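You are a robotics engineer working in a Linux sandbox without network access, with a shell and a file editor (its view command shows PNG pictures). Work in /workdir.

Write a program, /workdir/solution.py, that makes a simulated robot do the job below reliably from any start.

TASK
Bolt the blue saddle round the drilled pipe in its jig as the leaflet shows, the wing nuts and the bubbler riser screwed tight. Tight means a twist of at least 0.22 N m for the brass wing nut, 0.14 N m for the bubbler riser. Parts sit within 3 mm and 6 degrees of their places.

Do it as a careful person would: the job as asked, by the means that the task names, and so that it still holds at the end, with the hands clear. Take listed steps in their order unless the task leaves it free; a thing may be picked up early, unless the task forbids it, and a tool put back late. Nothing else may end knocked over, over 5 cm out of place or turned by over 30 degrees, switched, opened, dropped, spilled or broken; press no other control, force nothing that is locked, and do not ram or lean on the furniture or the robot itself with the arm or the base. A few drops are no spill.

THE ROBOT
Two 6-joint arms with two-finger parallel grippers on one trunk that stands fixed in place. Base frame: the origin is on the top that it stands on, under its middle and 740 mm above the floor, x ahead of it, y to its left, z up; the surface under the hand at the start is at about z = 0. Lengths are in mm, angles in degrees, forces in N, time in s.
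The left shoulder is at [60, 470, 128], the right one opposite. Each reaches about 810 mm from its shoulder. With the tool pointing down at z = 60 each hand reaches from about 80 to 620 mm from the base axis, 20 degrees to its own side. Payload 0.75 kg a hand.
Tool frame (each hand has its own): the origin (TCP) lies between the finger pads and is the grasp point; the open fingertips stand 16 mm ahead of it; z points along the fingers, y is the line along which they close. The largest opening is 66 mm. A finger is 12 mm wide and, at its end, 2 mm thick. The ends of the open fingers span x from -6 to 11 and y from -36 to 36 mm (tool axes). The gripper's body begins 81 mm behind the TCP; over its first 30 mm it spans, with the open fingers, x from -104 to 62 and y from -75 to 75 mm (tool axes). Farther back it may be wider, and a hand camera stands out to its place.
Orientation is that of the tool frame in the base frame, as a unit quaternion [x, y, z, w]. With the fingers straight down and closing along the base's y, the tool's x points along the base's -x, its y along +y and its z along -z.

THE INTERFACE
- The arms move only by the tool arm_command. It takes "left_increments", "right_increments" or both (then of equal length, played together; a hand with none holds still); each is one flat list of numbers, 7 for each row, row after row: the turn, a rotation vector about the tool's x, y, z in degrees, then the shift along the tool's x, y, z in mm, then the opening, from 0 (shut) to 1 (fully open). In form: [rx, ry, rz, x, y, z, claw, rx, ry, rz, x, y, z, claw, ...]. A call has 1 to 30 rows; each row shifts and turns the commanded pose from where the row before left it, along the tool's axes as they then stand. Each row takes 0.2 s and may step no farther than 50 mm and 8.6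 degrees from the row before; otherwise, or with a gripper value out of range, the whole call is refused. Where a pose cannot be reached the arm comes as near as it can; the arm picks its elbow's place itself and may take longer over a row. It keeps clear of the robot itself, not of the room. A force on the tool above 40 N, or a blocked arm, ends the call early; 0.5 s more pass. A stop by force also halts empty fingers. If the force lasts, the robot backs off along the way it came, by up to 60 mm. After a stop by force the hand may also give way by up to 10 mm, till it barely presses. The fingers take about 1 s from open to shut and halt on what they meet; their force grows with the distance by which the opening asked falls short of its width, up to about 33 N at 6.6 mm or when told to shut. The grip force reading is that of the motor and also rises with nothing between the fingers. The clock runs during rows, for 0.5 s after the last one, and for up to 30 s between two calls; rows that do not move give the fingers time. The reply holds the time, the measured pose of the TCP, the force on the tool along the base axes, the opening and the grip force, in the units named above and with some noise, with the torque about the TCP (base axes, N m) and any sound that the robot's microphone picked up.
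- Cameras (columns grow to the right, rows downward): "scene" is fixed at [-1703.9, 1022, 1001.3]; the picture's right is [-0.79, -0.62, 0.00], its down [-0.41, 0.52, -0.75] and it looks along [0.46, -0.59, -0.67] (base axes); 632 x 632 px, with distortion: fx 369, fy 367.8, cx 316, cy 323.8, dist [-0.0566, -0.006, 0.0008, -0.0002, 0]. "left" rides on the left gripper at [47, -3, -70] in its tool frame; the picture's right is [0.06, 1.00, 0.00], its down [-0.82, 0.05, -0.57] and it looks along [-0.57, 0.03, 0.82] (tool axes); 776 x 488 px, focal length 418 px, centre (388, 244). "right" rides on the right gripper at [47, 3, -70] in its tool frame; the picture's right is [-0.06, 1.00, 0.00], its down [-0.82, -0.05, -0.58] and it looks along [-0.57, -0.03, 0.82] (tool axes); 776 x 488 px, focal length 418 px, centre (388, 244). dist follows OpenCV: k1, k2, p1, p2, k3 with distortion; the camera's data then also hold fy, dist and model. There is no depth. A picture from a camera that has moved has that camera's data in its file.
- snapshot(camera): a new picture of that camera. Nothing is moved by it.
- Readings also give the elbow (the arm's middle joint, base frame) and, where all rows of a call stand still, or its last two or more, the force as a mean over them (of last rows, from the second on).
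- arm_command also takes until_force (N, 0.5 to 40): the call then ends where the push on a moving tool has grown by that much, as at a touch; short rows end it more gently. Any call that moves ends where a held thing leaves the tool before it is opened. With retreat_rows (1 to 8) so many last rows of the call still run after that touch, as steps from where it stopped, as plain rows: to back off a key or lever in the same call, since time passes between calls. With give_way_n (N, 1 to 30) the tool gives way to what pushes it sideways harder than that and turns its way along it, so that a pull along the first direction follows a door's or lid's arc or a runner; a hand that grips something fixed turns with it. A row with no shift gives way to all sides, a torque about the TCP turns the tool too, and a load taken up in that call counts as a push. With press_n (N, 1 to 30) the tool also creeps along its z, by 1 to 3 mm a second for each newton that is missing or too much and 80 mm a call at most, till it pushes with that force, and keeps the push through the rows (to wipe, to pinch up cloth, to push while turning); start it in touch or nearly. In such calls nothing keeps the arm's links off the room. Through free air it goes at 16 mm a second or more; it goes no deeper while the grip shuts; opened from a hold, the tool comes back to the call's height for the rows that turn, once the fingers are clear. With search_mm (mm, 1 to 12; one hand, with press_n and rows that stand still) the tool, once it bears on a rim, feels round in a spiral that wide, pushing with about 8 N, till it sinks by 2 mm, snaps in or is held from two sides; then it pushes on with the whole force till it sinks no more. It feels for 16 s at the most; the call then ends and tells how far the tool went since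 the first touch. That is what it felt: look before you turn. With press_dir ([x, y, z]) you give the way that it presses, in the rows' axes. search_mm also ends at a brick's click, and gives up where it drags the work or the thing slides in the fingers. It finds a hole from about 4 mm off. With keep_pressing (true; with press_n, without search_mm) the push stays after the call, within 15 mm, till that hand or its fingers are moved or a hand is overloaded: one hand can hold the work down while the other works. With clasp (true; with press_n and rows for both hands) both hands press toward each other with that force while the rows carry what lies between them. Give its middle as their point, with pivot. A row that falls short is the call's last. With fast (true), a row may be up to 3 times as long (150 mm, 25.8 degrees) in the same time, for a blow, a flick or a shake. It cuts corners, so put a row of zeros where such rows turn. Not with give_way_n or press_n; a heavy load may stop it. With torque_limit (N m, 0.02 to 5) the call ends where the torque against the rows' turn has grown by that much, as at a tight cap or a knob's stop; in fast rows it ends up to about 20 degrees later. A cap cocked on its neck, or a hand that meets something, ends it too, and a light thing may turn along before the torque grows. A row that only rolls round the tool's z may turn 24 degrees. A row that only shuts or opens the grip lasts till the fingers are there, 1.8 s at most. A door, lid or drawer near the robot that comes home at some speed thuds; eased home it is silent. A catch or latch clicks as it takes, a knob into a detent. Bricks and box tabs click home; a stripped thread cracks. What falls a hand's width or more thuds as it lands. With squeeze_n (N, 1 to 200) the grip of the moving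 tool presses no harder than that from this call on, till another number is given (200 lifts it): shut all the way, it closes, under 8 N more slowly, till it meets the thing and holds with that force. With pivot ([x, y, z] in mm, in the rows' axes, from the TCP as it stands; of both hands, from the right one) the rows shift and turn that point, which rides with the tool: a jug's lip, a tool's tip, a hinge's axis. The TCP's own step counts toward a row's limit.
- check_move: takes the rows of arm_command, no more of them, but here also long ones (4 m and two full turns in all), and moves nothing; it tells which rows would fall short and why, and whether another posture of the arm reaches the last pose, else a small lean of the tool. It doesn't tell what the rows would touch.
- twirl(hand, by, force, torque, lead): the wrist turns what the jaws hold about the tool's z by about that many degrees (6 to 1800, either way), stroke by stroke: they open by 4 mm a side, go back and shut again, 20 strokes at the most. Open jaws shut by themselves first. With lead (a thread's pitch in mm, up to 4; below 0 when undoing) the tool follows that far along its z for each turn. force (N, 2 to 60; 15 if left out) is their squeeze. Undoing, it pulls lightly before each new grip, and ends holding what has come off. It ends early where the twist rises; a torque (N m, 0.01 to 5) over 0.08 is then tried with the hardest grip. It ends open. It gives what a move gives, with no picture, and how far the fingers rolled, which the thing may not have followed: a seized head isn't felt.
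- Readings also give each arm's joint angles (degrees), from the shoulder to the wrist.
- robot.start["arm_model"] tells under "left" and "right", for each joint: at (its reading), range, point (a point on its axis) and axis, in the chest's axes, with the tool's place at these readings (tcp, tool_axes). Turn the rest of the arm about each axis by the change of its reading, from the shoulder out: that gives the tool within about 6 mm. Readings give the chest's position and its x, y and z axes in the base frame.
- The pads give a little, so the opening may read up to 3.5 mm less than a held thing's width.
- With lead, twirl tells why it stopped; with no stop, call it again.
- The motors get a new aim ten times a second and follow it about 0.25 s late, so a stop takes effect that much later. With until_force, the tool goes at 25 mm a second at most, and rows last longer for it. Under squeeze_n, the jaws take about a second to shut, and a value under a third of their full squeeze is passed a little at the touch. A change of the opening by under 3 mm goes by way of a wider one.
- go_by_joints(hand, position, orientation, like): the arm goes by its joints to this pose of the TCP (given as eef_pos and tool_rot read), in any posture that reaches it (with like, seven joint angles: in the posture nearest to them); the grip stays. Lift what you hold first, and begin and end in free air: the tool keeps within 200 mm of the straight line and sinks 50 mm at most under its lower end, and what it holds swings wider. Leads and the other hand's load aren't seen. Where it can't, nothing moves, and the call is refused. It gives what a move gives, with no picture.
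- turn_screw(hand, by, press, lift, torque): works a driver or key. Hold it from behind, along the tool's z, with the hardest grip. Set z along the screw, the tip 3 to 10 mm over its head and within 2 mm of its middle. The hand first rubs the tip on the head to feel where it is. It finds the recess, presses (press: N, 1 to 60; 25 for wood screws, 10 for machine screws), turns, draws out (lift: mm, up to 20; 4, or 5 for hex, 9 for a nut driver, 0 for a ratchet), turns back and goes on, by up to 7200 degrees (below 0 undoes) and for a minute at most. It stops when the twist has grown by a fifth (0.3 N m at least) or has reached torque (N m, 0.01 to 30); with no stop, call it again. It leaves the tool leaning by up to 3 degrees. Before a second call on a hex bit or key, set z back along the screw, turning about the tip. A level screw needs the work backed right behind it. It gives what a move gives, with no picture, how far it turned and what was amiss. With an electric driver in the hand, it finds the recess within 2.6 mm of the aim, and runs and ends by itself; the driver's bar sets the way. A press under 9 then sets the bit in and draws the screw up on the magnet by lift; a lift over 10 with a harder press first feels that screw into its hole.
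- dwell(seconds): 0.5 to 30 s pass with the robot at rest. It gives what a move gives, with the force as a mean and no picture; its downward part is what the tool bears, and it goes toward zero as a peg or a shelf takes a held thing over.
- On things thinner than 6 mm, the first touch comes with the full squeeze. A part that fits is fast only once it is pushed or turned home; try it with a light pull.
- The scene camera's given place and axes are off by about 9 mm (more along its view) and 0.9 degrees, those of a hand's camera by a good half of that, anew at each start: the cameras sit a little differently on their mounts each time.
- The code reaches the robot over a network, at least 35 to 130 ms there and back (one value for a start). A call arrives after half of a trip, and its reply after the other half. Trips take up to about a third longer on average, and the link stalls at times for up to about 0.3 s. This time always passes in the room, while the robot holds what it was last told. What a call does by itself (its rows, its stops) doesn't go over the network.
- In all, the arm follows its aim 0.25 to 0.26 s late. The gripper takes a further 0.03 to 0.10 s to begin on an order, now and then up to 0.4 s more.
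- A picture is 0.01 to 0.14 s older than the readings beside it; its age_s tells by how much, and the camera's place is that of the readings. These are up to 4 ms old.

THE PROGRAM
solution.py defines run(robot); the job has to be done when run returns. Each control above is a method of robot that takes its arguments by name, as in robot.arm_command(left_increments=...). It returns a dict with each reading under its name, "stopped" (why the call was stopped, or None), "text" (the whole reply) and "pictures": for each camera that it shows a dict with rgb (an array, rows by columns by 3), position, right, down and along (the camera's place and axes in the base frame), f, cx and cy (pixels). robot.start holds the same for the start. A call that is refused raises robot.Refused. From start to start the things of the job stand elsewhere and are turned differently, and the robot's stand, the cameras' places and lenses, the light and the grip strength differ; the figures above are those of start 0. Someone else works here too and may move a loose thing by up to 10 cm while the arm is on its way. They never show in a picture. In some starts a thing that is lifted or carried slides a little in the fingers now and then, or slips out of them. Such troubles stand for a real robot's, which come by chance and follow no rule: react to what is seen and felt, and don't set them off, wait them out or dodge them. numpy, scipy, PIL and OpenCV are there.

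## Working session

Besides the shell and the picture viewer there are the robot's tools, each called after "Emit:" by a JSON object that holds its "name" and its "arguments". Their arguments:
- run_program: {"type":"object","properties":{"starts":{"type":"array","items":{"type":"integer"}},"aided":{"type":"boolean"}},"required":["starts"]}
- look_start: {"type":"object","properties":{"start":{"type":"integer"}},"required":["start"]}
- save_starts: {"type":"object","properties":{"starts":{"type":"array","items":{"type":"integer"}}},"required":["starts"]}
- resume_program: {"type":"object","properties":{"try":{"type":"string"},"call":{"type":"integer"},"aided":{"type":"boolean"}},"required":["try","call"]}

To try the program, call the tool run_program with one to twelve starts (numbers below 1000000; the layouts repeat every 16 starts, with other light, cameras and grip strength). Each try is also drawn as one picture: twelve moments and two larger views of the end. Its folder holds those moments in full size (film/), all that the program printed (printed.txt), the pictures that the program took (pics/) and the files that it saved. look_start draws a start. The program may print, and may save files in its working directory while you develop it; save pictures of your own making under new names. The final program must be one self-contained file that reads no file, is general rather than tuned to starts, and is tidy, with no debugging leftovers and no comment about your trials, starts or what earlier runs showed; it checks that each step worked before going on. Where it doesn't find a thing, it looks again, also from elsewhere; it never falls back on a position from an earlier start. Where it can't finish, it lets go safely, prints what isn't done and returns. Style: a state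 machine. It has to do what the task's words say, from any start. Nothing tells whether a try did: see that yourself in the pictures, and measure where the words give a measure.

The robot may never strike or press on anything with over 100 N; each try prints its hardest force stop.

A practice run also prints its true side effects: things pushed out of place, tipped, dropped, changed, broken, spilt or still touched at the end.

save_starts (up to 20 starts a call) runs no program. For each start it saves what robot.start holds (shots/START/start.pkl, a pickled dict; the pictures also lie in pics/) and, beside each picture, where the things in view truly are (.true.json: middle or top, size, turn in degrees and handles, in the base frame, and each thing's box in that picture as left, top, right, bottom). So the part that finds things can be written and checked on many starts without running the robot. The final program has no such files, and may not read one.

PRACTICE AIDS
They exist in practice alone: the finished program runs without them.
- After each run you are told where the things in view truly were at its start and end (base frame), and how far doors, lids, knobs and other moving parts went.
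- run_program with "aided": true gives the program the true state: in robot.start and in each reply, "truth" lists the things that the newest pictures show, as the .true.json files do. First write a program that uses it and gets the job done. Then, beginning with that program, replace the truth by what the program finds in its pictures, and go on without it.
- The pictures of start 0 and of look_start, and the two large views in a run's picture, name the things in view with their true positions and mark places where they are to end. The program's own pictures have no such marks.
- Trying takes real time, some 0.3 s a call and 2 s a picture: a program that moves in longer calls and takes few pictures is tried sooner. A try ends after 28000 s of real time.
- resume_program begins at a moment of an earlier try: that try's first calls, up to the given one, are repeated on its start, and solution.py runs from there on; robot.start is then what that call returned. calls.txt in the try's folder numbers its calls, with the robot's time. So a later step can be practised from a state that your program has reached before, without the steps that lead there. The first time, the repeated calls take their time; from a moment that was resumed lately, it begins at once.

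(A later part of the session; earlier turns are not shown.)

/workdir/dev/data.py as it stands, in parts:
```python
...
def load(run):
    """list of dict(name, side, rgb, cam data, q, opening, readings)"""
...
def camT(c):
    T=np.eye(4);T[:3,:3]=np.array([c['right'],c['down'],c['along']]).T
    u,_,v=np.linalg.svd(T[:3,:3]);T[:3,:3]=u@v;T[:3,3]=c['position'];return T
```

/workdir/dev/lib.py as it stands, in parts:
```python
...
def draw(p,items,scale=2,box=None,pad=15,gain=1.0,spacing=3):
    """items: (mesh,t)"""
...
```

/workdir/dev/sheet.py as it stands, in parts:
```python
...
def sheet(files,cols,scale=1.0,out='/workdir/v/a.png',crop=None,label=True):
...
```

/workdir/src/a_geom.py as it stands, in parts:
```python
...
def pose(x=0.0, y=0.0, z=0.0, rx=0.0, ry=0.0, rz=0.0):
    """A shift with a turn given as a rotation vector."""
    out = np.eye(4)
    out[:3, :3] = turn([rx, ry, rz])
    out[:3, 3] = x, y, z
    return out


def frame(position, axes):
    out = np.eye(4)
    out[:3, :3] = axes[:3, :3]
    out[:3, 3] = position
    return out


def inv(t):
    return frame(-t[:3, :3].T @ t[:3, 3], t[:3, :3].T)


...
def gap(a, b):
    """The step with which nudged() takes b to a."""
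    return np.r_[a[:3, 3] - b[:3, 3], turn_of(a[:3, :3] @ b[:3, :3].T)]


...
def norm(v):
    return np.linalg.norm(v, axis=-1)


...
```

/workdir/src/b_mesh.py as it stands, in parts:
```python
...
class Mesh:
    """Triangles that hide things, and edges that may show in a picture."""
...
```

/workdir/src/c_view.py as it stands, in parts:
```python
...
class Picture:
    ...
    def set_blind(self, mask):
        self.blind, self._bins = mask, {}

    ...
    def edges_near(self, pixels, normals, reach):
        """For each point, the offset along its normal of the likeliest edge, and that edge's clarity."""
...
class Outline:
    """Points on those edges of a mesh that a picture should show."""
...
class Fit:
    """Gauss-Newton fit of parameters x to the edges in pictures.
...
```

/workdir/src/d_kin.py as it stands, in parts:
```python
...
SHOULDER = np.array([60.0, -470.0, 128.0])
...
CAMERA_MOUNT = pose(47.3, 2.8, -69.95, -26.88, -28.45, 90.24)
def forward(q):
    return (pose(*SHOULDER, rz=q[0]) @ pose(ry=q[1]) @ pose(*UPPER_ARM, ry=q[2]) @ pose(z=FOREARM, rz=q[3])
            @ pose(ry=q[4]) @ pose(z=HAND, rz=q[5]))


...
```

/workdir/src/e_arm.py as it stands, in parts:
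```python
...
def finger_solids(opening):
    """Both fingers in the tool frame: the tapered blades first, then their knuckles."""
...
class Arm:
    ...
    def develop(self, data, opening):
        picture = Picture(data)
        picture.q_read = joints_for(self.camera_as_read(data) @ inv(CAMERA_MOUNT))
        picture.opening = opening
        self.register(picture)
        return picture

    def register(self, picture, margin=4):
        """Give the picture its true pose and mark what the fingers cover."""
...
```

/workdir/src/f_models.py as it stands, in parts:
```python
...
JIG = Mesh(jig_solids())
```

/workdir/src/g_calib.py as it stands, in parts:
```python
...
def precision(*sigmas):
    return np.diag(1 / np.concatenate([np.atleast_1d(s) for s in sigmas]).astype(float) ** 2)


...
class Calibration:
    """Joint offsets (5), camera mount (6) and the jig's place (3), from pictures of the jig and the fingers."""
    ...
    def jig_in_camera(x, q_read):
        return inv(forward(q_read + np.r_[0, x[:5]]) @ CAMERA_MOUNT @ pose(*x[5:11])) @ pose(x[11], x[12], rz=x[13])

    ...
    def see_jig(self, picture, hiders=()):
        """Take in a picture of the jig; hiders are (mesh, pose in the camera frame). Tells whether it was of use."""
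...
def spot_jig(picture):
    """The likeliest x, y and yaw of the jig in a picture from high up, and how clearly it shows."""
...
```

```bash
cd /workdir && cat dev/lib.py dev/common.py dev/wrap.py dev/build.py dev/x3.py dev/data.py dev/cal0.py
```

```text
import glob,sys,os
sys.path.insert(0,'/workdir/dev')
for _f in sorted(glob.glob('/workdir/src/[a-y]_*.py')): exec(compile(open(_f).read(),_f,'exec'))
from data import *
from sheet import sheet
np.set_printoptions(suppress=True,linewidth=170,precision=2)
def pic(v):
    d=dict(v['cam']);d['rgb']=cv2.imread(v['file'])[...,::-1]
    return Picture(d)
def draw(p,items,scale=2,box=None,pad=15,gain=1.0,spacing=3):
    """items: (mesh,t)"""
    im=cv2.resize(np.clip(p.rgb[...,::-1]*gain,0,255).astype(np.uint8),None,fx=scale,fy=scale,interpolation=cv2.INTER_CUBIC);allp=[]
    for k,(m,t) in enumerate(items):
        o=Outline(p,m,t,[it for j,it in enumerate(items) if j!=k],spacing)
        if not len(o.points): continue
        px,_=o.place(t)
        if k==0: allp.append(px)
        for u in (px+.5)*scale-.5: cv2.circle(im,(int(round(u[0]*8)),int(round(u[1]*8))),6,[(0,0,255),(255,0,255),(0,255,255),(255,255,0)][k%4],-1,cv2.LINE_AA,3)
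    if box=='auto' and allp:
        a=np.concatenate(allp);box=[*np.maximum(a.min(0)-pad,0),*(a.max(0)+pad)]
    if box is not None and box!='auto':
        b=[max(0,int(x*scale)) for x in box];im=im[b[1]:b[3],b[0]:b[2]]
    return im
def shape_ba(build,P,free,pics,ts,reaches=(3,2,1.5,1,1,1),pose_info=None,others=None,sig=1.0,spacing=3):
    """ts: poses of the object in each camera; each is refined freely (with a weak prior)."""
    P=dict(P);ts=list(ts);n=len(free);P0=dict(P);t0=list(ts)
    for reach in reaches:
        M=build(P);dM=[(build({**P,k:P[k]+.01}).points-M.points)/.01 for k in free]
        H=np.eye(n)/sig**2;g=np.array([P0[k]-P[k] for k in free])/sig**2;blocks=[];rms=[]
        for j,(p,t) in enumerate(zip(pics,ts)):
            o=Outline(p,M,t,others[j] if others else (),spacing)
            if len(o.points)<5: blocks.append(None);continue
            px,nr=o.place(t);off,cl=p.edges_near(px,nr,reach)
            f=lambda pts,tt:(p.project(apply(tt,pts))*nr).sum(1)
            b,Jp=slopes(lambda x:f(o.points,nudged(t,x)),np.zeros(6))
            e=M.ends[o.edges]
            Js=np.stack([(f(o.points+.01*(d[e[:,0]]*(1-o.share)+d[e[:,1]]*o.share),t)-b)/.01 for d in dM],1)
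            w=o.weights*cl/(1+(off/(.55*reach))**2);rms.append(np.sqrt((w*off**2).sum()/w.sum()))
            I=np.eye(6)*.01 if pose_info is None else pose_info
            A=Jp.T@(Jp*w[:,None])+I;B=Jp.T@(Js*w[:,None]);c=Jp.T@(w*off)+I@gap(t0[j],t)
            H+=Js.T@(Js*w[:,None])-B.T@np.linalg.solve(A,B);g+=Js.T@(w*off)-B.T@np.linalg.solve(A,c);blocks.append((A,B,c))
        d=np.linalg.solve(H,g)
        for k,x in zip(free,d): P[k]+=x
        ts=[t if b is None else nudged(t,np.linalg.solve(b[0],b[2]-b[1]@d)) for t,b in zip(ts,blocks)]
    print('rms',round(np.mean(rms),3),{k:round(float(P[k]),2) for k in P})
    return P,ts
def dark_blind(p):
    p.blind=cv2.dilate(cv2.morphologyEx((p.smooth.max(2)-p.smooth.min(2)<12).astype(np.uint8)*(p.smooth.max(2)<75),cv2.MORPH_OPEN,np.ones((15,15))),np.ones((9,9)))>0
    return p
def park_left(robot):
    r=robot.start
    if r['left_eef_pos'][1]<400:
        T=frame(r['left_eef_pos'],Rotation.from_quat(r['left_tool_rot']).as_matrix());rows=[];c=T
        for g in ([*T[:2,3],300],[300,450,300]):
            n=int(norm(g-c[:3,3])/45)+1;d=c[:3,:3].T@(g-c[:3,3])/n;rows+=[0,0,0,*map(float,d),1]*n;c=frame(g,c)
        robot.arm_command(left_increments=rows)
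TOUR=[(0,0,0,330),(45,-15,0,230),(110,15,0,220),(170,0,10,200),(-60,15,-10,220),(-110,0,0,200),(10,25,15,280),(80,-5,-20,170)]
def calibrate(robot):
    park_left(robot)
    A=Arm(robot);A.resync()
    A.move(viewpoint([290,-190,0],420,0,-5),hold=1);p=A.look();place,s=spot_jig(p);print('jig',place,round(s,2))
    C=Calibration(A,place)
    A.send([],claw=20,hold=3);p2=A.look();f=C.see_fingers([p,p2]);print('fingers',f.x,f.support)
    A.register(p);print(C.see_jig(p),C.x)
    for yaw,pitch,roll,d in TOUR:
        A.move(viewpoint(apply(C.jig,[0,0,30]),d,yaw,pitch,roll),claw=66,hold=1);p=A.look();ok=C.see_jig(p);print(ok,round(C.support,2),C.x)
    print('sd',np.sqrt(np.diag(C.covariance)))
    return A,C


# ======== dev wrapper
import pickle, contextlib, traceback, time as _time
np.set_printoptions(suppress=True, linewidth=200, precision=2)
class Log:
    def __init__(s,r): s.r=r; s.start=r.start; s.log=[('start',{},s.strip(r.start))]; s.Refused=r.Refused; s.truth={}; s.note(r.start)
    def note(s,d):
        if d.get('truth'): s.last_truth=d['truth']
    def strip(s,d): return {k:({c:{a:b for a,b in p.items() if a!='rgb'} for c,p in v.items()} if k=='pictures' else v) for k,v in d.items()}
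    def __getattr__(s,n):
        if n=='last_truth': return []
        def f(**kw):
            d=getattr(s.r,n)(**kw); s.log.append((n,kw,s.strip(d))); s.note(d); return d
        return f
_body=globals().get('body') or run
def run(robot):
    robot=Log(robot);globals()['LOG']=robot
    try:
        with open('out.txt','w') as f, contextlib.redirect_stdout(f):
            try: _body(robot)
            except Exception: traceback.print_exc(file=f); raise
    finally: pickle.dump(robot.log,open('log.pkl','wb'))
    print(''.join(open('out.txt').readlines()[-2:])[-300:])
import glob,sys
"""build.py final | dev | exp file"""
parts=[open(f).read().strip('\n') for f in sorted(glob.glob('/workdir/src/*.py'))]
s='\n\n\n'.join(parts)+'\n'
if sys.argv[1]!='final':
    for f in sys.argv[2:]: s+='\n\n'+open(f).read()
    s+=open('/workdir/dev/wrap.py').read()
compile(s,'solution.py','exec')
open('/workdir/solution.py','w').write(s)
def body(robot):
    A,C=calibrate(robot);rng=np.random.default_rng(0)
    for i in range(10):
        T=pose(300+rng.uniform(-40,40),-190+rng.uniform(-40,40),110,rz=rng.uniform(-30,120))@DOWN
        A.move(pose(z=30)@T);A.move(T,step=5);e0=gap(A.tool,T);n=len(robot.log);ok=A.settle(T,(0,0,30));print('settle',e0,ok,len(robot.log)-n,apply(A.tool,[0,0,30])-apply(T,[0,0,30]),A.learned.ravel())
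    def look(P,yaw,pitch,d,zmin):
        T=viewpoint(P,d,yaw,pitch,0,22);T[2,3]=max(T[2,3],zmin)
        A.move(frame([*A.tool[:2,3],160],A.tool),frame([*T[:2,3],160],T),T,hold=1);A.look()
    for P,d,z,views in [([316,-355,12],115,45,[(0,0),(-40,25),(50,25),(140,20),(5,-30)]),([381,-448,22],140,65,[(0,0),(-39,25),(51,30),(141,15),(-110,10),(20,-30)]),
              ([165,-327,44],165,115,[(20,30),(90,35),(-30,0)]),([418,-273,25],170,80,[(0,0),(90,20),(-90,10),(0,-25)]),([102,51,10],170,70,[(70,25),(15,10)]),([295,-32,15],115,50,[(60,25),(0,0),(120,10),(60,-10)]),([402,93,17],160,70,[(60,40),(80,35)])]:
        for yaw,pitch in views: look(P,yaw,pitch,d,z)
    pickle.dump(C.x,open('cal.pkl','wb'))
import pickle,glob,cv2,numpy as np,json
def load(run):
    """list of dict(name, side, rgb, cam data, q, opening, readings)"""
    d=glob.glob(f'/workdir/runs/{run:03d}_*')[0] if isinstance(run,int) else run
    log=pickle.load(open(d+'/log.pkl','rb'))
    files=sorted(f for f in glob.glob(d+'/pics/*.png') if not f.split('/')[-1].startswith('000_'))
    out=[];last=log[0][2];k=0
    for n,kw,r in log[1:]:
        if n=='snapshot':
            side=kw['camera'];c=r['pictures'][side]
            out.append(dict(file=files[k],side=side,cam=c,read=last,truth=r.get('truth'),q=np.delete(last[side+'_joint angles'],2),opening=last[side+'_opening']));k+=1
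        elif 'right_eef_pos' in r: last=r
    return out,log
def camT(c):
    T=np.eye(4);T[:3,:3]=np.array([c['right'],c['down'],c['along']]).T
    u,_,v=np.linalg.svd(T[:3,:3]);T[:3,:3]=u@v;T[:3,3]=c['position'];return T
from lib import *
def jigmesh(P):
    s=[block(-P['bx'],P['bx'],-P['by'],P['by'],0,P['bz'],lines={0:0.2})]
    for a in (-1,1):
        s.append(Solid([circle(P['pr'],P['bz']),circle(P['pr'],P['pz']),hexagon(P['h1'],P['pz']),hexagon(P['h1'],P['pz']-P['hd'])],trust=.2,lines={0:0,1:2,2:1,3:0.1}).moved(pose(x=a*P['px'])))
        s.append(block(-P['wx'],P['wx'],a*P['wy0'],a*P['wy1'],P['bz'],P['wz'],trust=.5,lines={0:0}))
        s.append(block(-P['wx'],P['wx'],a*P['cy'],a*P['wy0'],P['bz'],P['cz'],trust=.3,lines={0:0}))
        for b in (-1,1):
            s.append(block(b*P['sx'],b*P['wx'],a*P['cy'],a*P['wy0'],P['cz'],P['sz'],trust=.3,lines={0:0}))
            s.append(lathe([(P['scr'],P['bz']),(P['scr'],P['bz']+.3)],n=18,trust=0,lines={1:2}).moved(pose(b*P['scx'],a*P['scy'])))
    return Mesh(s)
P={'bx': 61.4, 'by': 123.6, 'bz': 19.5, 'pr': 12.82, 'pz': 43.0, 'h1': 14.25, 'hd': 5.0, 'px': 39.5, 'wx': 29.49, 'wy0': 100.15, 'wy1': 114.46, 'wz': 53.16, 'cy': 79.04, 'cz': 31.99, 'sx': 17.56, 'sz': 47.02, 'scr': 3.32, 'scx': 52.89, 'scy': 115.39}
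P={k:v*40/39.5-(4.75 if k.endswith('z') else 0) for k,v in P.items()}
def qof(v): return joints_for(camT(v['cam'])@inv(CAMERA_MOUNT))
def cam(x,q): return forward(q+np.r_[1.0,x[:5]])@CAMERA_MOUNT@pose(*x[5:11])
def jig(x): return pose(x[11],x[12],x[14],rz=x[13])
if __name__=='__main__':
    print({k:round(v,1) for k,v in P.items()})
    V4=load(4)[0][6:];V5=load(5)[0];V=V4+V5[-5:]
    pics=[dark_blind(pic(v)) for v in V];Q=[qof(v) for v in V];M=jigmesh(P)
    x=np.r_[-.17,.24,1.61,-1.12,1.72,-5.16,0,-.77,0,0,0,295,-183.2,1.57,0]
    x[5:8]=CAMERA_MOUNT[:3,:3].T@np.zeros(3)+x[5:8]
    sig=np.r_[[2]*5,[4]*3,[.4]*3,50,50,20,1]
    for it in range(2):
        f=Fit(lambda x:[(p,M,inv(cam(x,q))@jig(x),True) for p,q in zip(pics,Q)],x,x*np.r_[[0]*11,1,1,1,0],np.diag(1/sig**2),reaches=(4,2,1.5,1) if it==0 else (1,1),spacing=6);x=f.x
        print(x,np.mean(list(f.support.values())))
        P,ts=shape_ba(jigmesh,P,[k for k in P if k not in('px',)],pics,[inv(cam(x,q))@jig(x) for q in Q],reaches=(1.5,1,1),pose_info=np.diag(1/np.r_[[.1]*3,[.05]*3]**2));M=jigmesh(P)
    pickle.dump((x,P),open('/workdir/dev/cal_start1.pkl','wb'))
    ims=[]
    for v in V5[7:-5]: ims.append(v['file'])
    sheet(ims,5,.4)
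```

```bash
cd /workdir && cat dev/sheet.py && cat runs/008_start11/out.txt | head -40 && ls runs/008_start11 runs/008_start11/pics | head -100
```

```text
import cv2,numpy as np,sys
def sheet(files,cols,scale=1.0,out='/workdir/v/a.png',crop=None,label=True):
    ims=[]
    for f in files:
        im=cv2.imread(f) if isinstance(f,str) else f
        if crop: im=im[crop[1]:crop[3],crop[0]:crop[2]]
        im=cv2.resize(im,None,fx=scale,fy=scale,interpolation=cv2.INTER_AREA if scale<1 else cv2.INTER_CUBIC)
        if label and isinstance(f,str): cv2.putText(im,f.split('/')[-1][:-4],(3,14),0,.45,(0,255,255),1)
        ims.append(im)
    h=max(i.shape[0] for i in ims);w=max(i.shape[1] for i in ims)
    ims=[cv2.copyMakeBorder(i,0,h-i.shape[0],0,w-i.shape[1],0) for i in ims]
    while len(ims)%cols: ims.append(np.zeros_like(ims[0]))
    cv2.imwrite(out,np.vstack([np.hstack(ims[i:i+cols]) for i in range(0,len(ims),cols)]))
if __name__=='__main__':
    sheet(sys.argv[3:],int(sys.argv[1]),float(sys.argv[2]))
jig [ 291.97 -194.58    0.  ] 0.7
fingers [-2.54  1.23  8.86 -2.24  0.28  0.35] {0: np.float64(0.6545962193428468), 1: np.float64(0.6139822079568141)}
True [   0.1     0.12    2.43    0.01   -0.14   -2.55    1.23    8.86   -2.23    0.29    0.35  294.15 -185.22    0.48]
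True 0.87 [   0.38   -0.41    2.18    0.55    0.14   -2.95    1.35    9.1    -2.02    0.58    0.42  293.57 -186.54    0.03]
False 0.8 [   0.38   -0.41    2.18    0.55    0.14   -2.95    1.35    9.1    -2.02    0.58    0.42  293.57 -186.54    0.03]
False 0.84 [   0.38   -0.41    2.18    0.55    0.14   -2.95    1.35    9.1    -2.02    0.58    0.42  293.57 -186.54    0.03]
False 0.49 [   0.38   -0.41    2.18    0.55    0.14   -2.95    1.35    9.1    -2.02    0.58    0.42  293.57 -186.54    0.03]
False 0.8 [   0.38   -0.41    2.18    0.55    0.14   -2.95    1.35    9.1    -2.02    0.58    0.42  293.57 -186.54    0.03]
False 0.85 [   0.38   -0.41    2.18    0.55    0.14   -2.95    1.35    9.1    -2.02    0.58    0.42  293.57 -186.54    0.03]
False 0.82 [   0.38   -0.41    2.18    0.55    0.14   -2.95    1.35    9.1    -2.02    0.58    0.42  293.57 -186.54    0.03]
False 0.82 [   0.38   -0.41    2.18    0.55    0.14   -2.95    1.35    9.1    -2.02    0.58    0.42  293.57 -186.54    0.03]
sd [1.11 1.29 0.24 0.33 0.59 0.35 0.2  0.28 0.11 0.21 0.08 3.44 5.4  0.59]
settle [ 1.01 -0.72 -0.35  0.07  0.02 -0.32] True 8 [ 0.03 -0.27 -0.24] [-0.06 -0.17 -0.55 -0.15  0.08 -0.09  0.08 -0.19 -0.37  0.13  0.01  0.13]
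settle [ 0.79  0.03  0.03 -0.09  0.13  0.27] False 10 [ 0.97  0.62 -0.68] [-0.12 -0.2  -0.38 -0.15 -0.01 -0.29 -0.14 -0.28 -0.21  0.13  0.    0.07]
settle [ 1.11 -1.62  0.11 -0.02  0.16 -0.14] True 5 [ 0.2  -0.25  0.21] [-0.29 -0.19 -0.49 -0.15 -0.03 -0.35 -0.19 -0.25 -0.25  0.13  0.14 -0.14]
settle [ 1.22 -0.13 -0.41  0.09  0.22 -0.45] False 10 [ 0.36 -0.81 -0.32] [-0.23 -0.22 -0.45 -0.15 -0.12 -0.31 -0.18 -0.36 -0.15  0.13 -0.03  0.  ]
settle [ 0.73 -1.59  0.13 -0.15 -0.1  -0.07] True 3 [ 0.06 -0.04 -0.35] [-0.21 -0.31 -0.46 -0.15 -0.15 -0.38 -0.17 -0.35 -0.16  0.13 -0.1  -0.02]
settle [-0.17 -0.36 -0.03  0.19 -0.08 -0.32] True 0 [-0.13 -0.26 -0.03] [-0.18 -0.28 -0.77 -0.15  0.08 -0.33 -0.07 -0.23 -0.37  0.13  0.24  0.15]
settle [ 2.54  0.17  0.81  0.23  0.03 -0.52] False 10 [0.97 1.49 0.9 ] [-0.12 -0.24 -0.76 -0.15  0.08 -0.33 -0.05 -0.29 -0.34  0.13  0.34  0.14]
settle [-0.28 -0.87  0.34 -0.29  0.    0.19] True 3 [ 0.14  0.15 -0.59] [-0.07 -0.2  -0.75 -0.15 -0.07 -0.18  0.09 -0.26 -0.33  0.13  0.29  0.19]
settle [ 0.3   0.55  0.11  0.16 -0.07  0.12] True 5 [-0.07  0.08 -0.99] [-0.12 -0.22 -0.62 -0.15 -0.01 -0.22  0.08 -0.27 -0.28  0.13  0.28  0.18]
settle [ 0.57  0.09 -0.42 -0.07 -0.   -0.14] False 10 [0.32 0.38 0.28] [-0.11 -0.28 -0.38 -0.15 -0.09 -0.24  0.08 -0.46 -0.16  0.13  0.03  0.11]
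runs/008_start11:
cal.pkl
calls.txt
film
film.png
log.pkl
out.txt
pics
printed.txt
solution.py

runs/008_start11/pics:
000_left.json
000_left.png
000_right.json
000_right.png
000_scene.json
000_scene.png
003_right.json
003_right.png
006_right.json
006_right.png
008_right.json
008_right.png
011_right.json
011_right.png
013_right.json
013_right.png
016_right.json
016_right.png
020_right.json
020_right.png
022_right.json
022_right.png
025_right.json
025_right.png
027_right.json
027_right.png
129_right.json
129_right.png
132_right.json
132_right.png
134_right.json
134_right.png
137_right.json
137_right.png
139_right.json
139_right.png
141_right.json
141_right.png
144_right.json
144_right.png
146_right.json
146_right.png
148_right.json
148_right.png
152_right.json
152_right.png
154_right.json
154_right.png
157_right.json
157_right.png
159_right.json
159_right.png
161_right.json
161_right.png
163_right.json
163_right.png
166_right.json
166_right.png
168_right.json
168_right.png
171_right.json
171_right.png
173_right.json
173_right.png
175_right.json
175_right.png
177_right.json
177_right.png
180_right.json
180_right.png
182_right.json
182_right.png
184_right.json
184_right.png
186_right.json
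186_right.png
189_right.json
189_right.png
```

```bash
cd /workdir && python3 dev/sheet.py 4 0.5 $(ls runs/008_start11/pics/*.png | grep -v 000_ | head -20)
```

```text
(no output)
```

View /workdir/v/a.png

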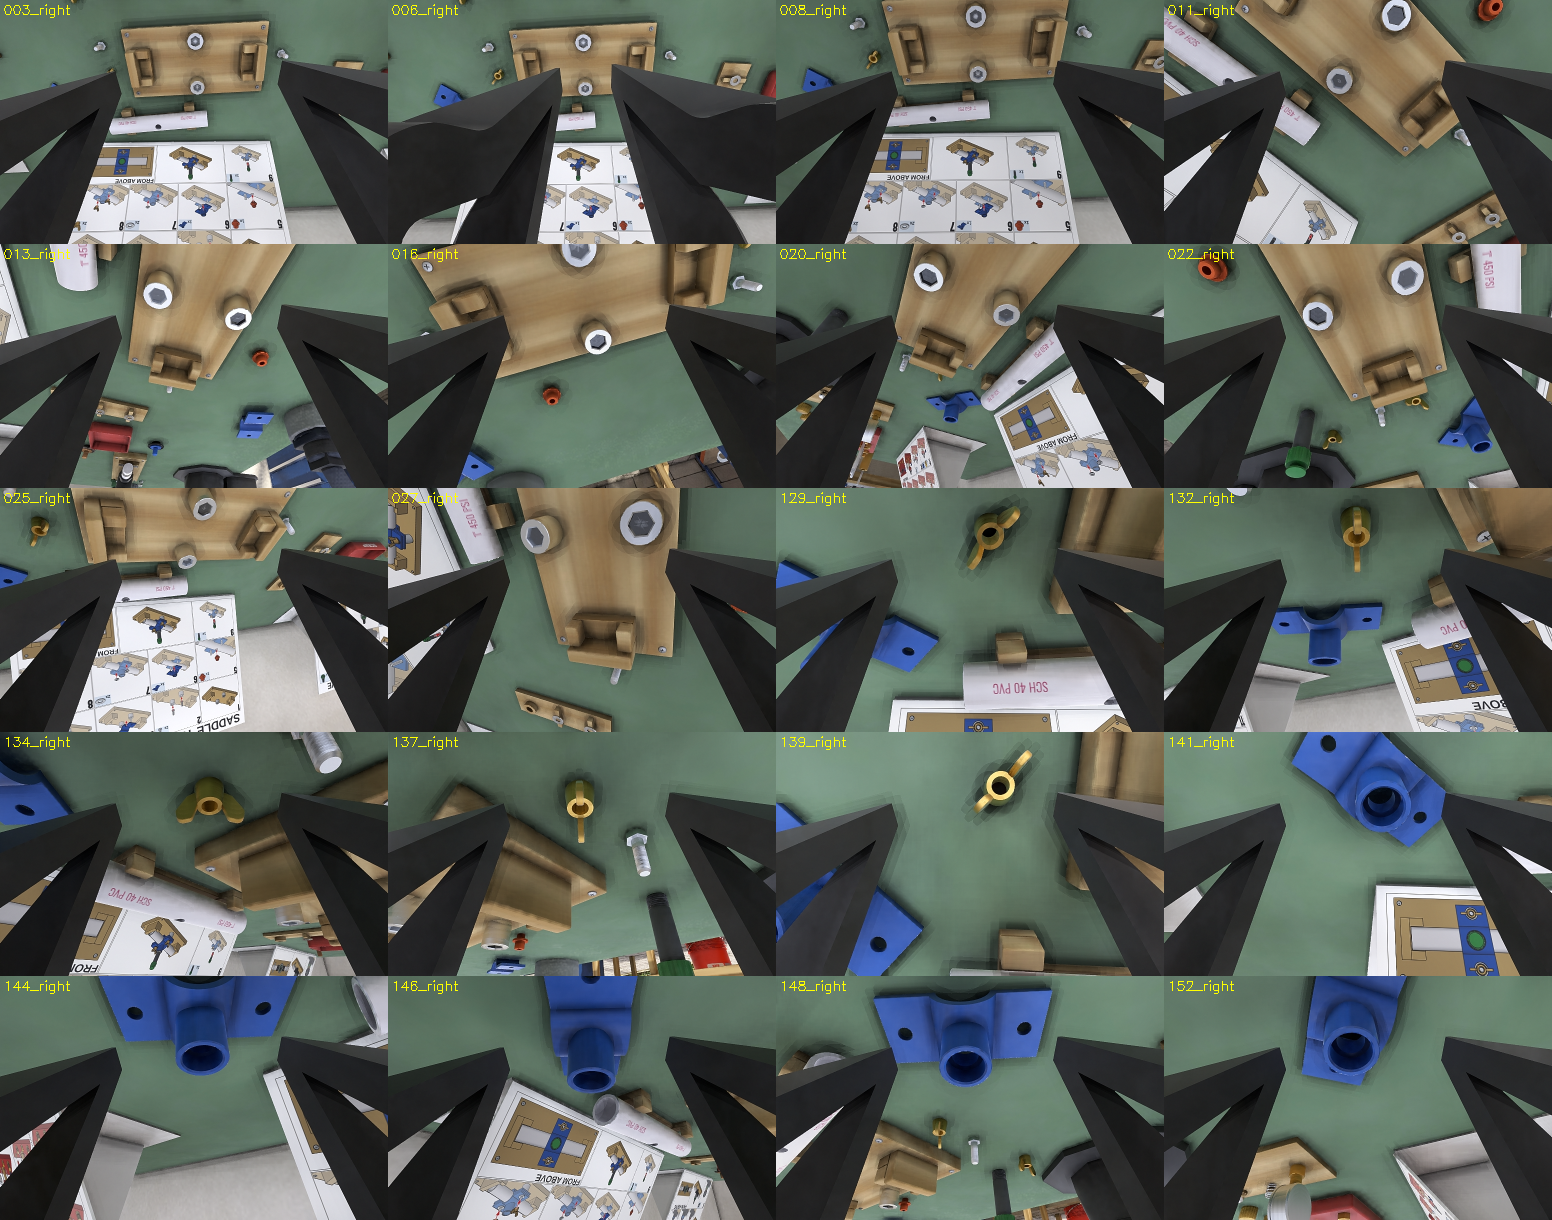

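```bash
cd /workdir/dev && cat > t10.py <<'E'
from lib import *
class FakeArm(Arm):
    def __init__(s): s.offsets,s.mount=np.zeros(6),CAMERA_MOUNT
def getpic(A,v):
    d=dict(v['cam']);d['rgb']=cv2.imread(v['file'])[...,::-1]
    return A.develop(d,v['opening'])
if __name__=='__main__':
    V,log=load(8);A=FakeArm()
    P=[getpic(A,v) for v in V[:10]]
    for p in P: A.register(p,25)
    place,s=spot_jig(P[0]);C=Calibration(A,place)
    for p in P:
        A.register(p,25);ok=C.see_jig(p);print(ok,round(C.support,2),C.x)
    for p in P: A.register(p,8)
    x=C.x
    f=Fit(lambda x:[(p,JIG,C.jig_in_camera(x,p.q_read),True) for p in P],x,C.mean,C.PRIOR,reaches=(4,2,1.5,1,1),spacing=6)
    print(f.x,np.array(list(f.support.values())))
    for q,seen,known in C.sightings: print(gap(C.jig_in_camera(C.x,q),seen))
    pickle.dump(f.x,open('cal8.pkl','wb'))
    A.offsets,A.mount=np.r_[0,f.x[:5]],CAMERA_MOUNT@pose(*f.x[5:11])
    ims=[]
    for p in P[:2]:
        p.set_blind(p.blind*False)
        ims.append(draw(p,[(Mesh(finger_solids(p.opening)),inv(A.mount))],2,gain=2)[200:700])
    cv2.imwrite('../v/a.png',np.vstack(ims))
    print(V[0]['cam']);print([v['opening'] for v in V[:3]])
E
python3 t10.py
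```

```text
True 0.87 [   0.64    0.2     0.57   -2.08   -0.18   -0.04   -0.6     1.02   -0.      0.04    0.02  295.95 -179.15   -0.1 ]
True 0.87 [   0.79   -0.      0.63   -2.08    0.47    0.04   -0.66    1.21    0.01    0.03    0.03  296.19 -178.63   -0.73]
True 0.86 [   0.5    -0.76    0.29   -1.03   -0.5     0.25   -1.48    6.59    0.3     0.15    0.09  296.97 -180.62    0.18]
True 0.9 [  -0.11    0.2     0.36   -1.09    0.06   -1.66    5.43    9.89    0.14    0.29    0.22  302.12 -186.56   -0.44]
True 0.93 [  -0.15    0.25    0.1    -1.01    0.06   -2.6     4.82    9.89    0.17    0.4     0.3   302.62 -188.76   -0.5 ]
True 0.83 [  -0.15    0.28    0.1    -1.04    0.03   -2.63    4.65    9.67    0.11    0.37    0.28  302.66 -188.97   -0.44]
True 0.89 [  -0.2     0.35    0.11   -1.08    0.09   -2.5     4.85    9.71    0.16    0.36    0.27  302.49 -189.04   -0.49]
True 0.86 [  -0.24    0.36    0.1    -1.09    0.13   -2.46    4.71    9.89    0.17    0.35    0.27  302.54 -189.11   -0.55]
True 0.86 [  -0.11    0.09    0.05   -0.91   -0.13   -2.47    4.54   10.42    0.18    0.34    0.26  303.08 -188.88   -0.27]
True 0.84 [  -0.09    0.06    0.05   -0.88   -0.15   -2.63    4.61   10.45    0.2     0.37    0.28  303.06 -188.91   -0.25]
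[  -0.07    0.04    0.01   -0.86   -0.22   -2.65    4.58   10.38    0.19    0.37    0.27  303.21 -189.1    -0.17] [0.87 0.9  0.87 0.89 0.89 0.83 0.86 0.85 0.85 0.83]
[ 0.12  0.31 -0.53  0.05  0.16  0.07]
[-0.16 -0.17 -0.17  0.41  0.14  0.08]
[-0.16  0.04  0.03  0.1   0.18  0.1 ]
[ 0.24  0.1  -0.08  0.04  0.3   0.06]
[ 0.2  -0.24 -0.24 -0.03  0.09 -0.01]
[-0.02  0.09  0.16 -0.2  -0.1  -0.02]
[ 0.15 -0.07 -0.66  0.33  0.04 -0.02]
[-0.16 -0.11 -0.18  0.23 -0.08 -0.06]
[-0.11  0.07  0.26  0.11 -0.07  0.03]
[-0.01  0.1  -0.14  0.09  0.19  0.13]
{'position': array([ 194.4, -188.8,  406.3]), 'right': array([ 0.06,  1.  , -0.01]), 'down': array([ 0.86, -0.04,  0.5 ]), 'along': array([ 0.5 , -0.04, -0.87]), 'f': 417.6, 'cx': 388.0, 'cy': 244.0, 'age_s': 0.038}
[66.2, 20.6, 65.5]
```

View /workdir/v/a.png

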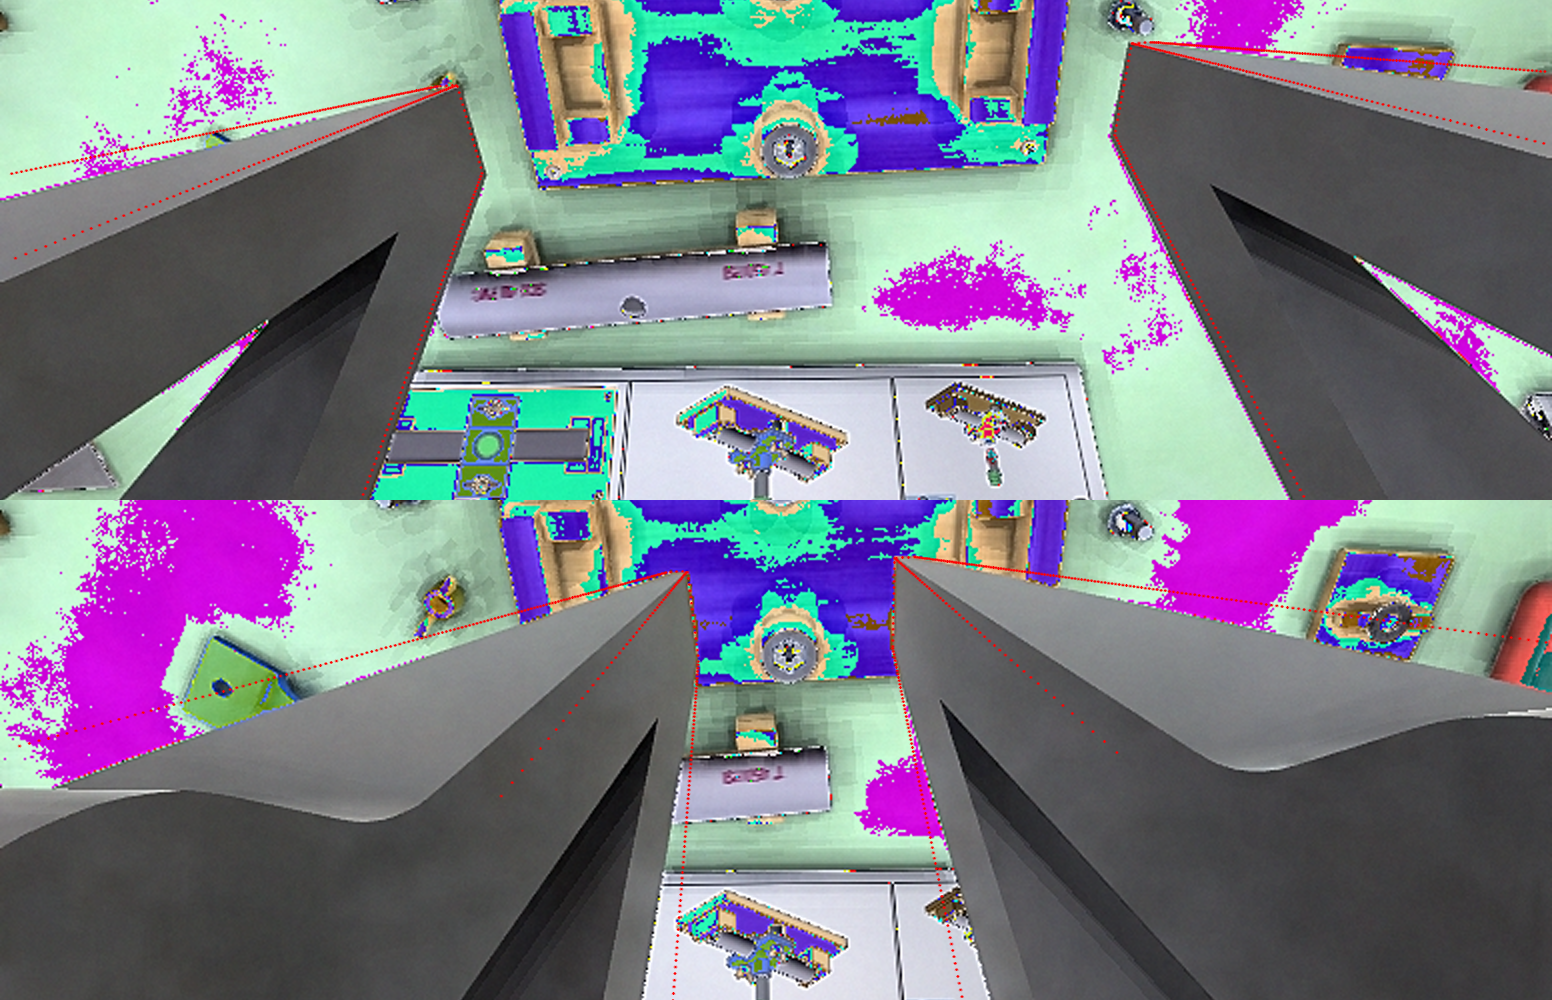

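```bash
cd /workdir/dev && sed -i 's/np.clip(p.rgb\[...,::-1\]\*gain,0,255)/np.clip(p.rgb[...,::-1]*float(gain),0,255)/' lib.py && cat > t11.py <<'E'
from t10 import *
V,log=load(8);A=FakeArm();x=pickle.load(open('cal8.pkl','rb'))
A.offsets,A.mount=np.r_[0,x[:5]],CAMERA_MOUNT@pose(*x[5:11])
P=[getpic(A,v) for v in V[:10]]
for p,v in zip(P,V): print(p.q_read, v['q']-p.q_read, v['cam']['age_s'], v['cam']['f'])
f0=P[0].f;c0=P[0].centre.copy()
def run_(sig,name):
    def layout(y):
        out=[]
        for p in P:
            p.f=f0*(1+y[14]/100);p.centre=c0+y[15:17]
            q=p.q_read+np.r_[0,y[:5]]
            r=np.radians(q)
            T=forward(q)
            # gravity-like sag
            reach=norm(T[:2,3]-SHOULDER[:2])/300
            g=np.array([0,reach*y[17],np.sin(r[1]+r[2])*y[18],0,np.sin(r[1]+r[2]+r[4])*y[19],0])
            out.append((p,JIG,inv(forward(q+g)@CAMERA_MOUNT@pose(*y[5:11]))@pose(y[11],y[12],y[20],y[21],y[22],y[13]),True))
        return out
    I=np.zeros((23,23));I[:14,:14]=Calibration.PRIOR;I[14:,14:]=precision(sig)
    y=np.r_[x,np.zeros(9)]
    f=Fit(layout,y,np.r_[np.zeros(11),x[11:],np.zeros(9)],I,reaches=(2,1.5,1,1),spacing=6)
    rms=[]
    for p,m,t,_ in layout(f.x):
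        o=Outline(p,m,t);px,n=o.place(t);off,cl=p.edges_near(px,n,1.5);w=o.weights*cl/(1+(off/1.5)**2);rms.append(np.sqrt((w*off**2).sum()/w.sum()))
    print(name,f.x,np.mean(list(f.support.values())),np.array(rms))
e=1e-3
run_([e]*9,'base')
run_([2,e,e]+[e]*6,'f')
run_([2,5,5]+[e]*6,'f c')
run_([e,e,e]+[2,2,2,e,e,e],'sag')
run_([e,e,e]+[e,e,e,3,1,1],'table')
E
python3 t11.py; cat ../shots/11/pics/000_right.json | head -50; python3 -c "
import json,glob
for s in range(16):
    d=json.load(open(f'/workdir/shots/{s}/pics/000_right.json'));print(s,d.get('f'),d.get('cx'),d.get('cy'),d.get('dist'))"
```

```text
[ 55.4   -0.33  70.18   4.18 113.44  56.82] [-0.   -0.07 -0.08  0.02  0.16 -0.02] 0.038 417.6
[ 55.47   0.03  69.72   4.38 113.81  56.92] [ 0.03 -0.13  0.08  0.02 -0.01 -0.02] 0.029 417.6
[57.42 -4.45 86.68 -2.52 98.12 57.53] [-0.02 -0.05  0.02  0.02  0.08 -0.03] 0.032 417.6
[49.29 14.84 80.99 -0.91 99.04  4.46] [ 0.01 -0.14  0.11  0.01  0.06  0.04] 0.023 417.6
[ 33.71  -4.19 109.48  12.84  71.18 -80.87] [-0.01 -0.11  0.02 -0.14  0.12  0.07] 0.032 417.6
[  52.35   13.74   87.78   -6.42   86.72 -117.32] [ 0.05 -0.14  0.12 -0.18 -0.02  0.02] 0.014 417.6
[ 60.28  21.28  76.1   -9.75  98.56 121.06] [ 0.02 -0.18  0.2  -0.05 -0.16  0.04] 0.02 417.6
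[ 51.51   5.59  98.32  -1.93  75.9  161.18] [ 0.09 -0.19  0.18 -0.17 -0.2   0.12] 0.026 417.6
[ 68.04 -39.43 137.03 -16.54  56.03  59.79] [-0.04 -0.17 -0.13  0.04  0.27 -0.09] 0.033 417.6
[ 66.41   2.19 111.61 -24.44  67.43  -6.05] [-0.01 -0.09  0.09 -0.06  0.17  0.05] 0.035 417.6
base [  -0.07    0.04    0.01   -0.86   -0.22   -2.64    4.58   10.38    0.19    0.36    0.27  303.21 -189.1    -0.16   -0.     -0.     -0.      0.      0.      0.      0.
   -0.     -0.  ] 0.8652208928324512 [0.46 0.45 0.46 0.48 0.45 0.55 0.52 0.5  0.49 0.53]
f [  -0.08    0.05    0.01   -0.87   -0.22   -2.63    4.53   10.51    0.18    0.36    0.27  303.22 -189.11   -0.17   -0.07   -0.     -0.      0.      0.      0.      0.
   -0.     -0.  ] 0.8609236223848965 [0.46 0.44 0.47 0.49 0.45 0.54 0.51 0.5  0.5  0.54]
f c [  -0.09    0.06    0.01   -0.88   -0.19   -2.65    4.51   10.61    0.22    0.35    0.26  303.24 -189.11   -0.19   -0.09   -0.22   -0.32   -0.      0.      0.      0.
   -0.     -0.  ] 0.8639827297934056 [0.45 0.43 0.47 0.48 0.45 0.54 0.52 0.5  0.49 0.54]
sag [  -0.02    0.04    0.01   -0.85   -0.2    -2.63    4.31   10.71    0.18    0.37    0.27  303.54 -188.8    -0.19   -0.     -0.     -0.     -0.04   -0.07    0.09    0.
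   -0.     -0.  ] 0.8646718247068625 [0.48 0.46 0.47 0.49 0.45 0.53 0.5  0.5  0.48 0.53]
table [  -0.18   -0.01   -0.01   -0.78   -0.43   -2.57    4.62   10.17    0.17    0.34    0.25  303.42 -189.14    0.02   -0.      0.     -0.      0.     -0.      0.      1.18
   -0.12   -0.26] 0.873176757323681 [0.45 0.45 0.43 0.47 0.41 0.51 0.46 0.5  0.46 0.49]
{"position": [245.2, -296.6, 397.2], "right": [0.0562, 0.9984, -0.013], "down": [0.8263, -0.0392, 0.5619], "along": [0.5605, -0.0422, -0.8271], "f": 417.6, "cx": 388.0, "cy": 244.0, "age_s": 0.033}0 417.6 388.0 244.0 None
1 417.6 388.0 244.0 None
2 417.6 388.0 244.0 None
3 417.6 388.0 244.0 None
4 417.6 388.0 244.0 None
5 417.6 388.0 244.0 None
6 417.6 388.0 244.0 None
7 417.6 388.0 244.0 None
8 417.6 388.0 244.0 None
9 417.6 388.0 244.0 None
10 417.6 388.0 244.0 None
11 417.6 388.0 244.0 None
12 417.6 388.0 244.0 None
13 417.6 388.0 244.0 None
14 417.6 388.0 244.0 None
15 417.6 388.0 244.0 None
```

```bash
cd /workdir/dev && cat > t12.py <<'E'
from t10 import *
for s in range(16):
    r=pickle.load(open(f'/workdir/shots/{s}/start.pkl','rb'))
    T=frame(r['right_eef_pos'],Rotation.from_quat(r['right_tool_rot']).as_matrix())
    print(s,gap(inv(T)@camT(r['pictures']['right']),CAMERA_MOUNT), r['arm_model']['right']['tcp'] if 'tcp' in r['arm_model']['right'] else '')
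V,log=load(8);A=FakeArm();x=pickle.load(open('cal8.pkl','rb'))
A.offsets,A.mount=np.r_[0,x[:5]],CAMERA_MOUNT@pose(*x[5:11])
P=[getpic(A,v) for v in V[:10]]
J=pose(x[11],x[12],rz=x[13])
sheet([draw(P[i],[(JIG,P[i].view@J)],2.5,box=b) for i,b in ((3,(100,0,700,320)),(9,(100,0,700,340)))],1,1)
E
python3 t12.py
```

```text
0 [-1.25 -0.68  0.96 -0.01 -0.01 -0.09] [307.6, -462.9, 175.4]
1 [-0.23 -1.    0.78  0.13  0.09  0.03] [300.2, -291.8, 181.0]
2 [ 0.01  1.31  0.68 -0.11 -0.16  0.1 ] [323.5, -428.4, 212.1]
3 [ 0.11 -0.71  1.19 -0.04 -0.   -0.05] [314.1, -421.3, 213.5]
4 [ 0.71  0.64  1.02 -0.   -0.04 -0.05] [330.9, -495.0, 205.6]
5 [ 0.74  0.86  1.27  0.05 -0.02  0.05] [308.3, -283.3, 198.6]
6 [ 0.69  1.04  1.08  0.16 -0.14  0.07] [268.5, -320.9, 184.2]
7 [-0.42  0.94  0.37  0.12 -0.05 -0.03] [262.5, -384.8, 167.0]
8 [ 0.57 -0.4   0.69  0.11 -0.06  0.01] [298.6, -293.8, 200.5]
9 [-0.82  0.45  0.86  0.04 -0.05 -0.05] [386.6, -456.2, 160.9]
10 [-1.31  0.24  0.76  0.16 -0.13  0.05] [394.3, -471.6, 74.0]
11 [-0.4   1.25  0.74  0.06 -0.01  0.02] [291.0, -301.2, 199.3]
12 [ 0.67 -0.88  0.71  0.1  -0.09  0.01] [278.2, -362.6, 170.0]
13 [ 0.93 -0.94  0.8  -0.01 -0.03 -0.03] [278.7, -313.0, 211.2]
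14 [-0.44 -1.22  1.17  0.1   0.02  0.02] [280.4, -216.2, 169.7]
15 [-1.01  0.79  1.96 -0.02 -0.13 -0.02] [274.3, -424.7, 176.0]
```

View /workdir/v/a.png

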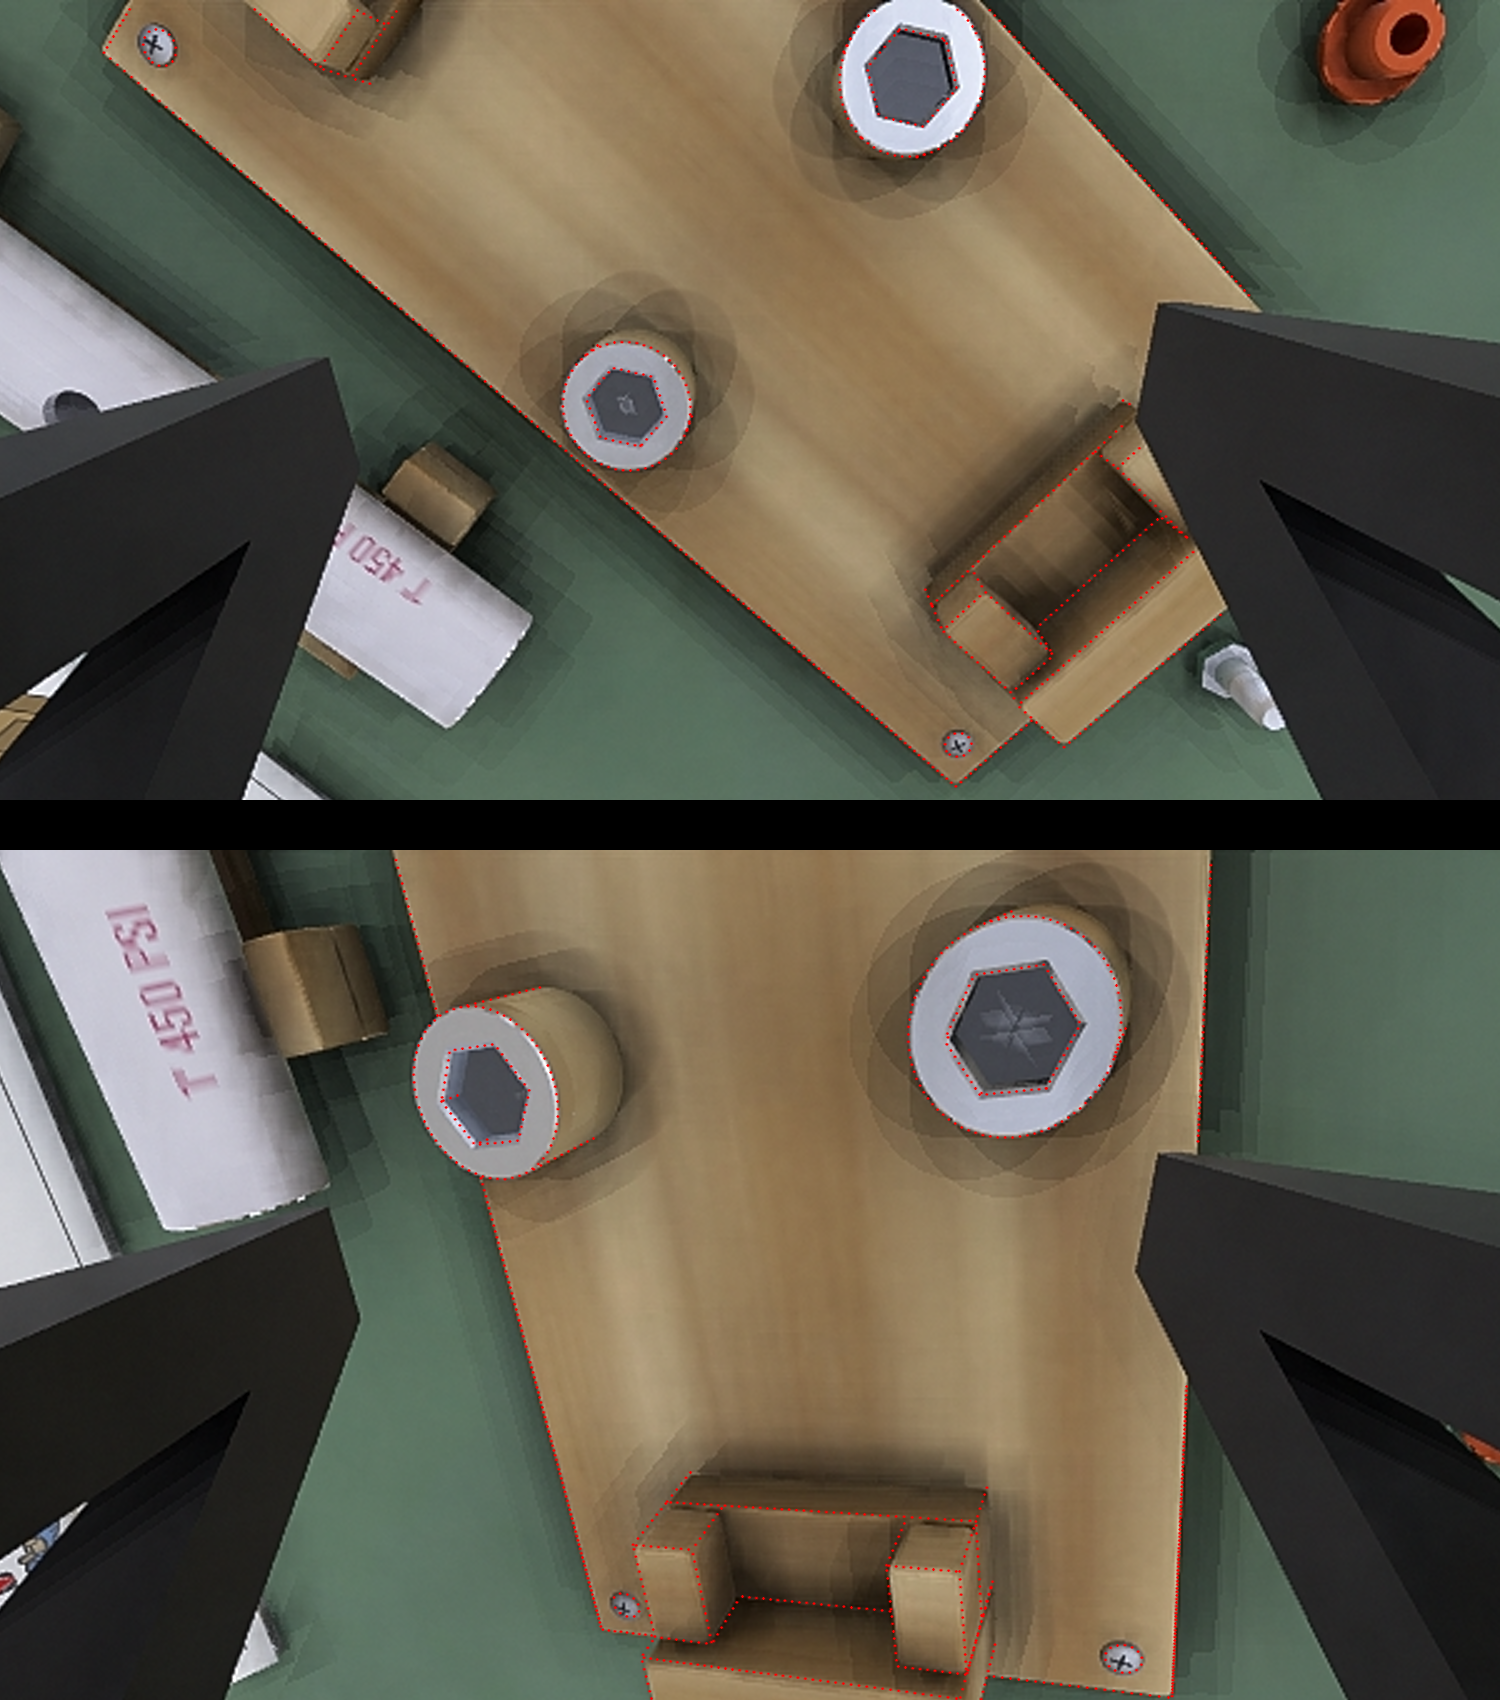

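```bash
cd /workdir/dev && cat > t13.py <<'E'
from t10 import *
x1=pickle.load(open('cal_start1.pkl','rb'))[0];x8=pickle.load(open('cal8.pkl','rb'))
V5=load(5)[0];V8=load(8)[0]
print([v['opening'] for v in V5[:7]])
ims=[]
for v in (V5[0],V5[3],V5[5],V8[0],V8[1],V8[4]):
    im=cv2.imread(v['file']);ims.append((255*(im/255.)**.5).astype(np.uint8))
sheet(ims,2,1)
E
python3 t13.py
```

```text
[66.0, 53.0, 39.9, 26.1, 13.1, 6.0, 0.0]
```

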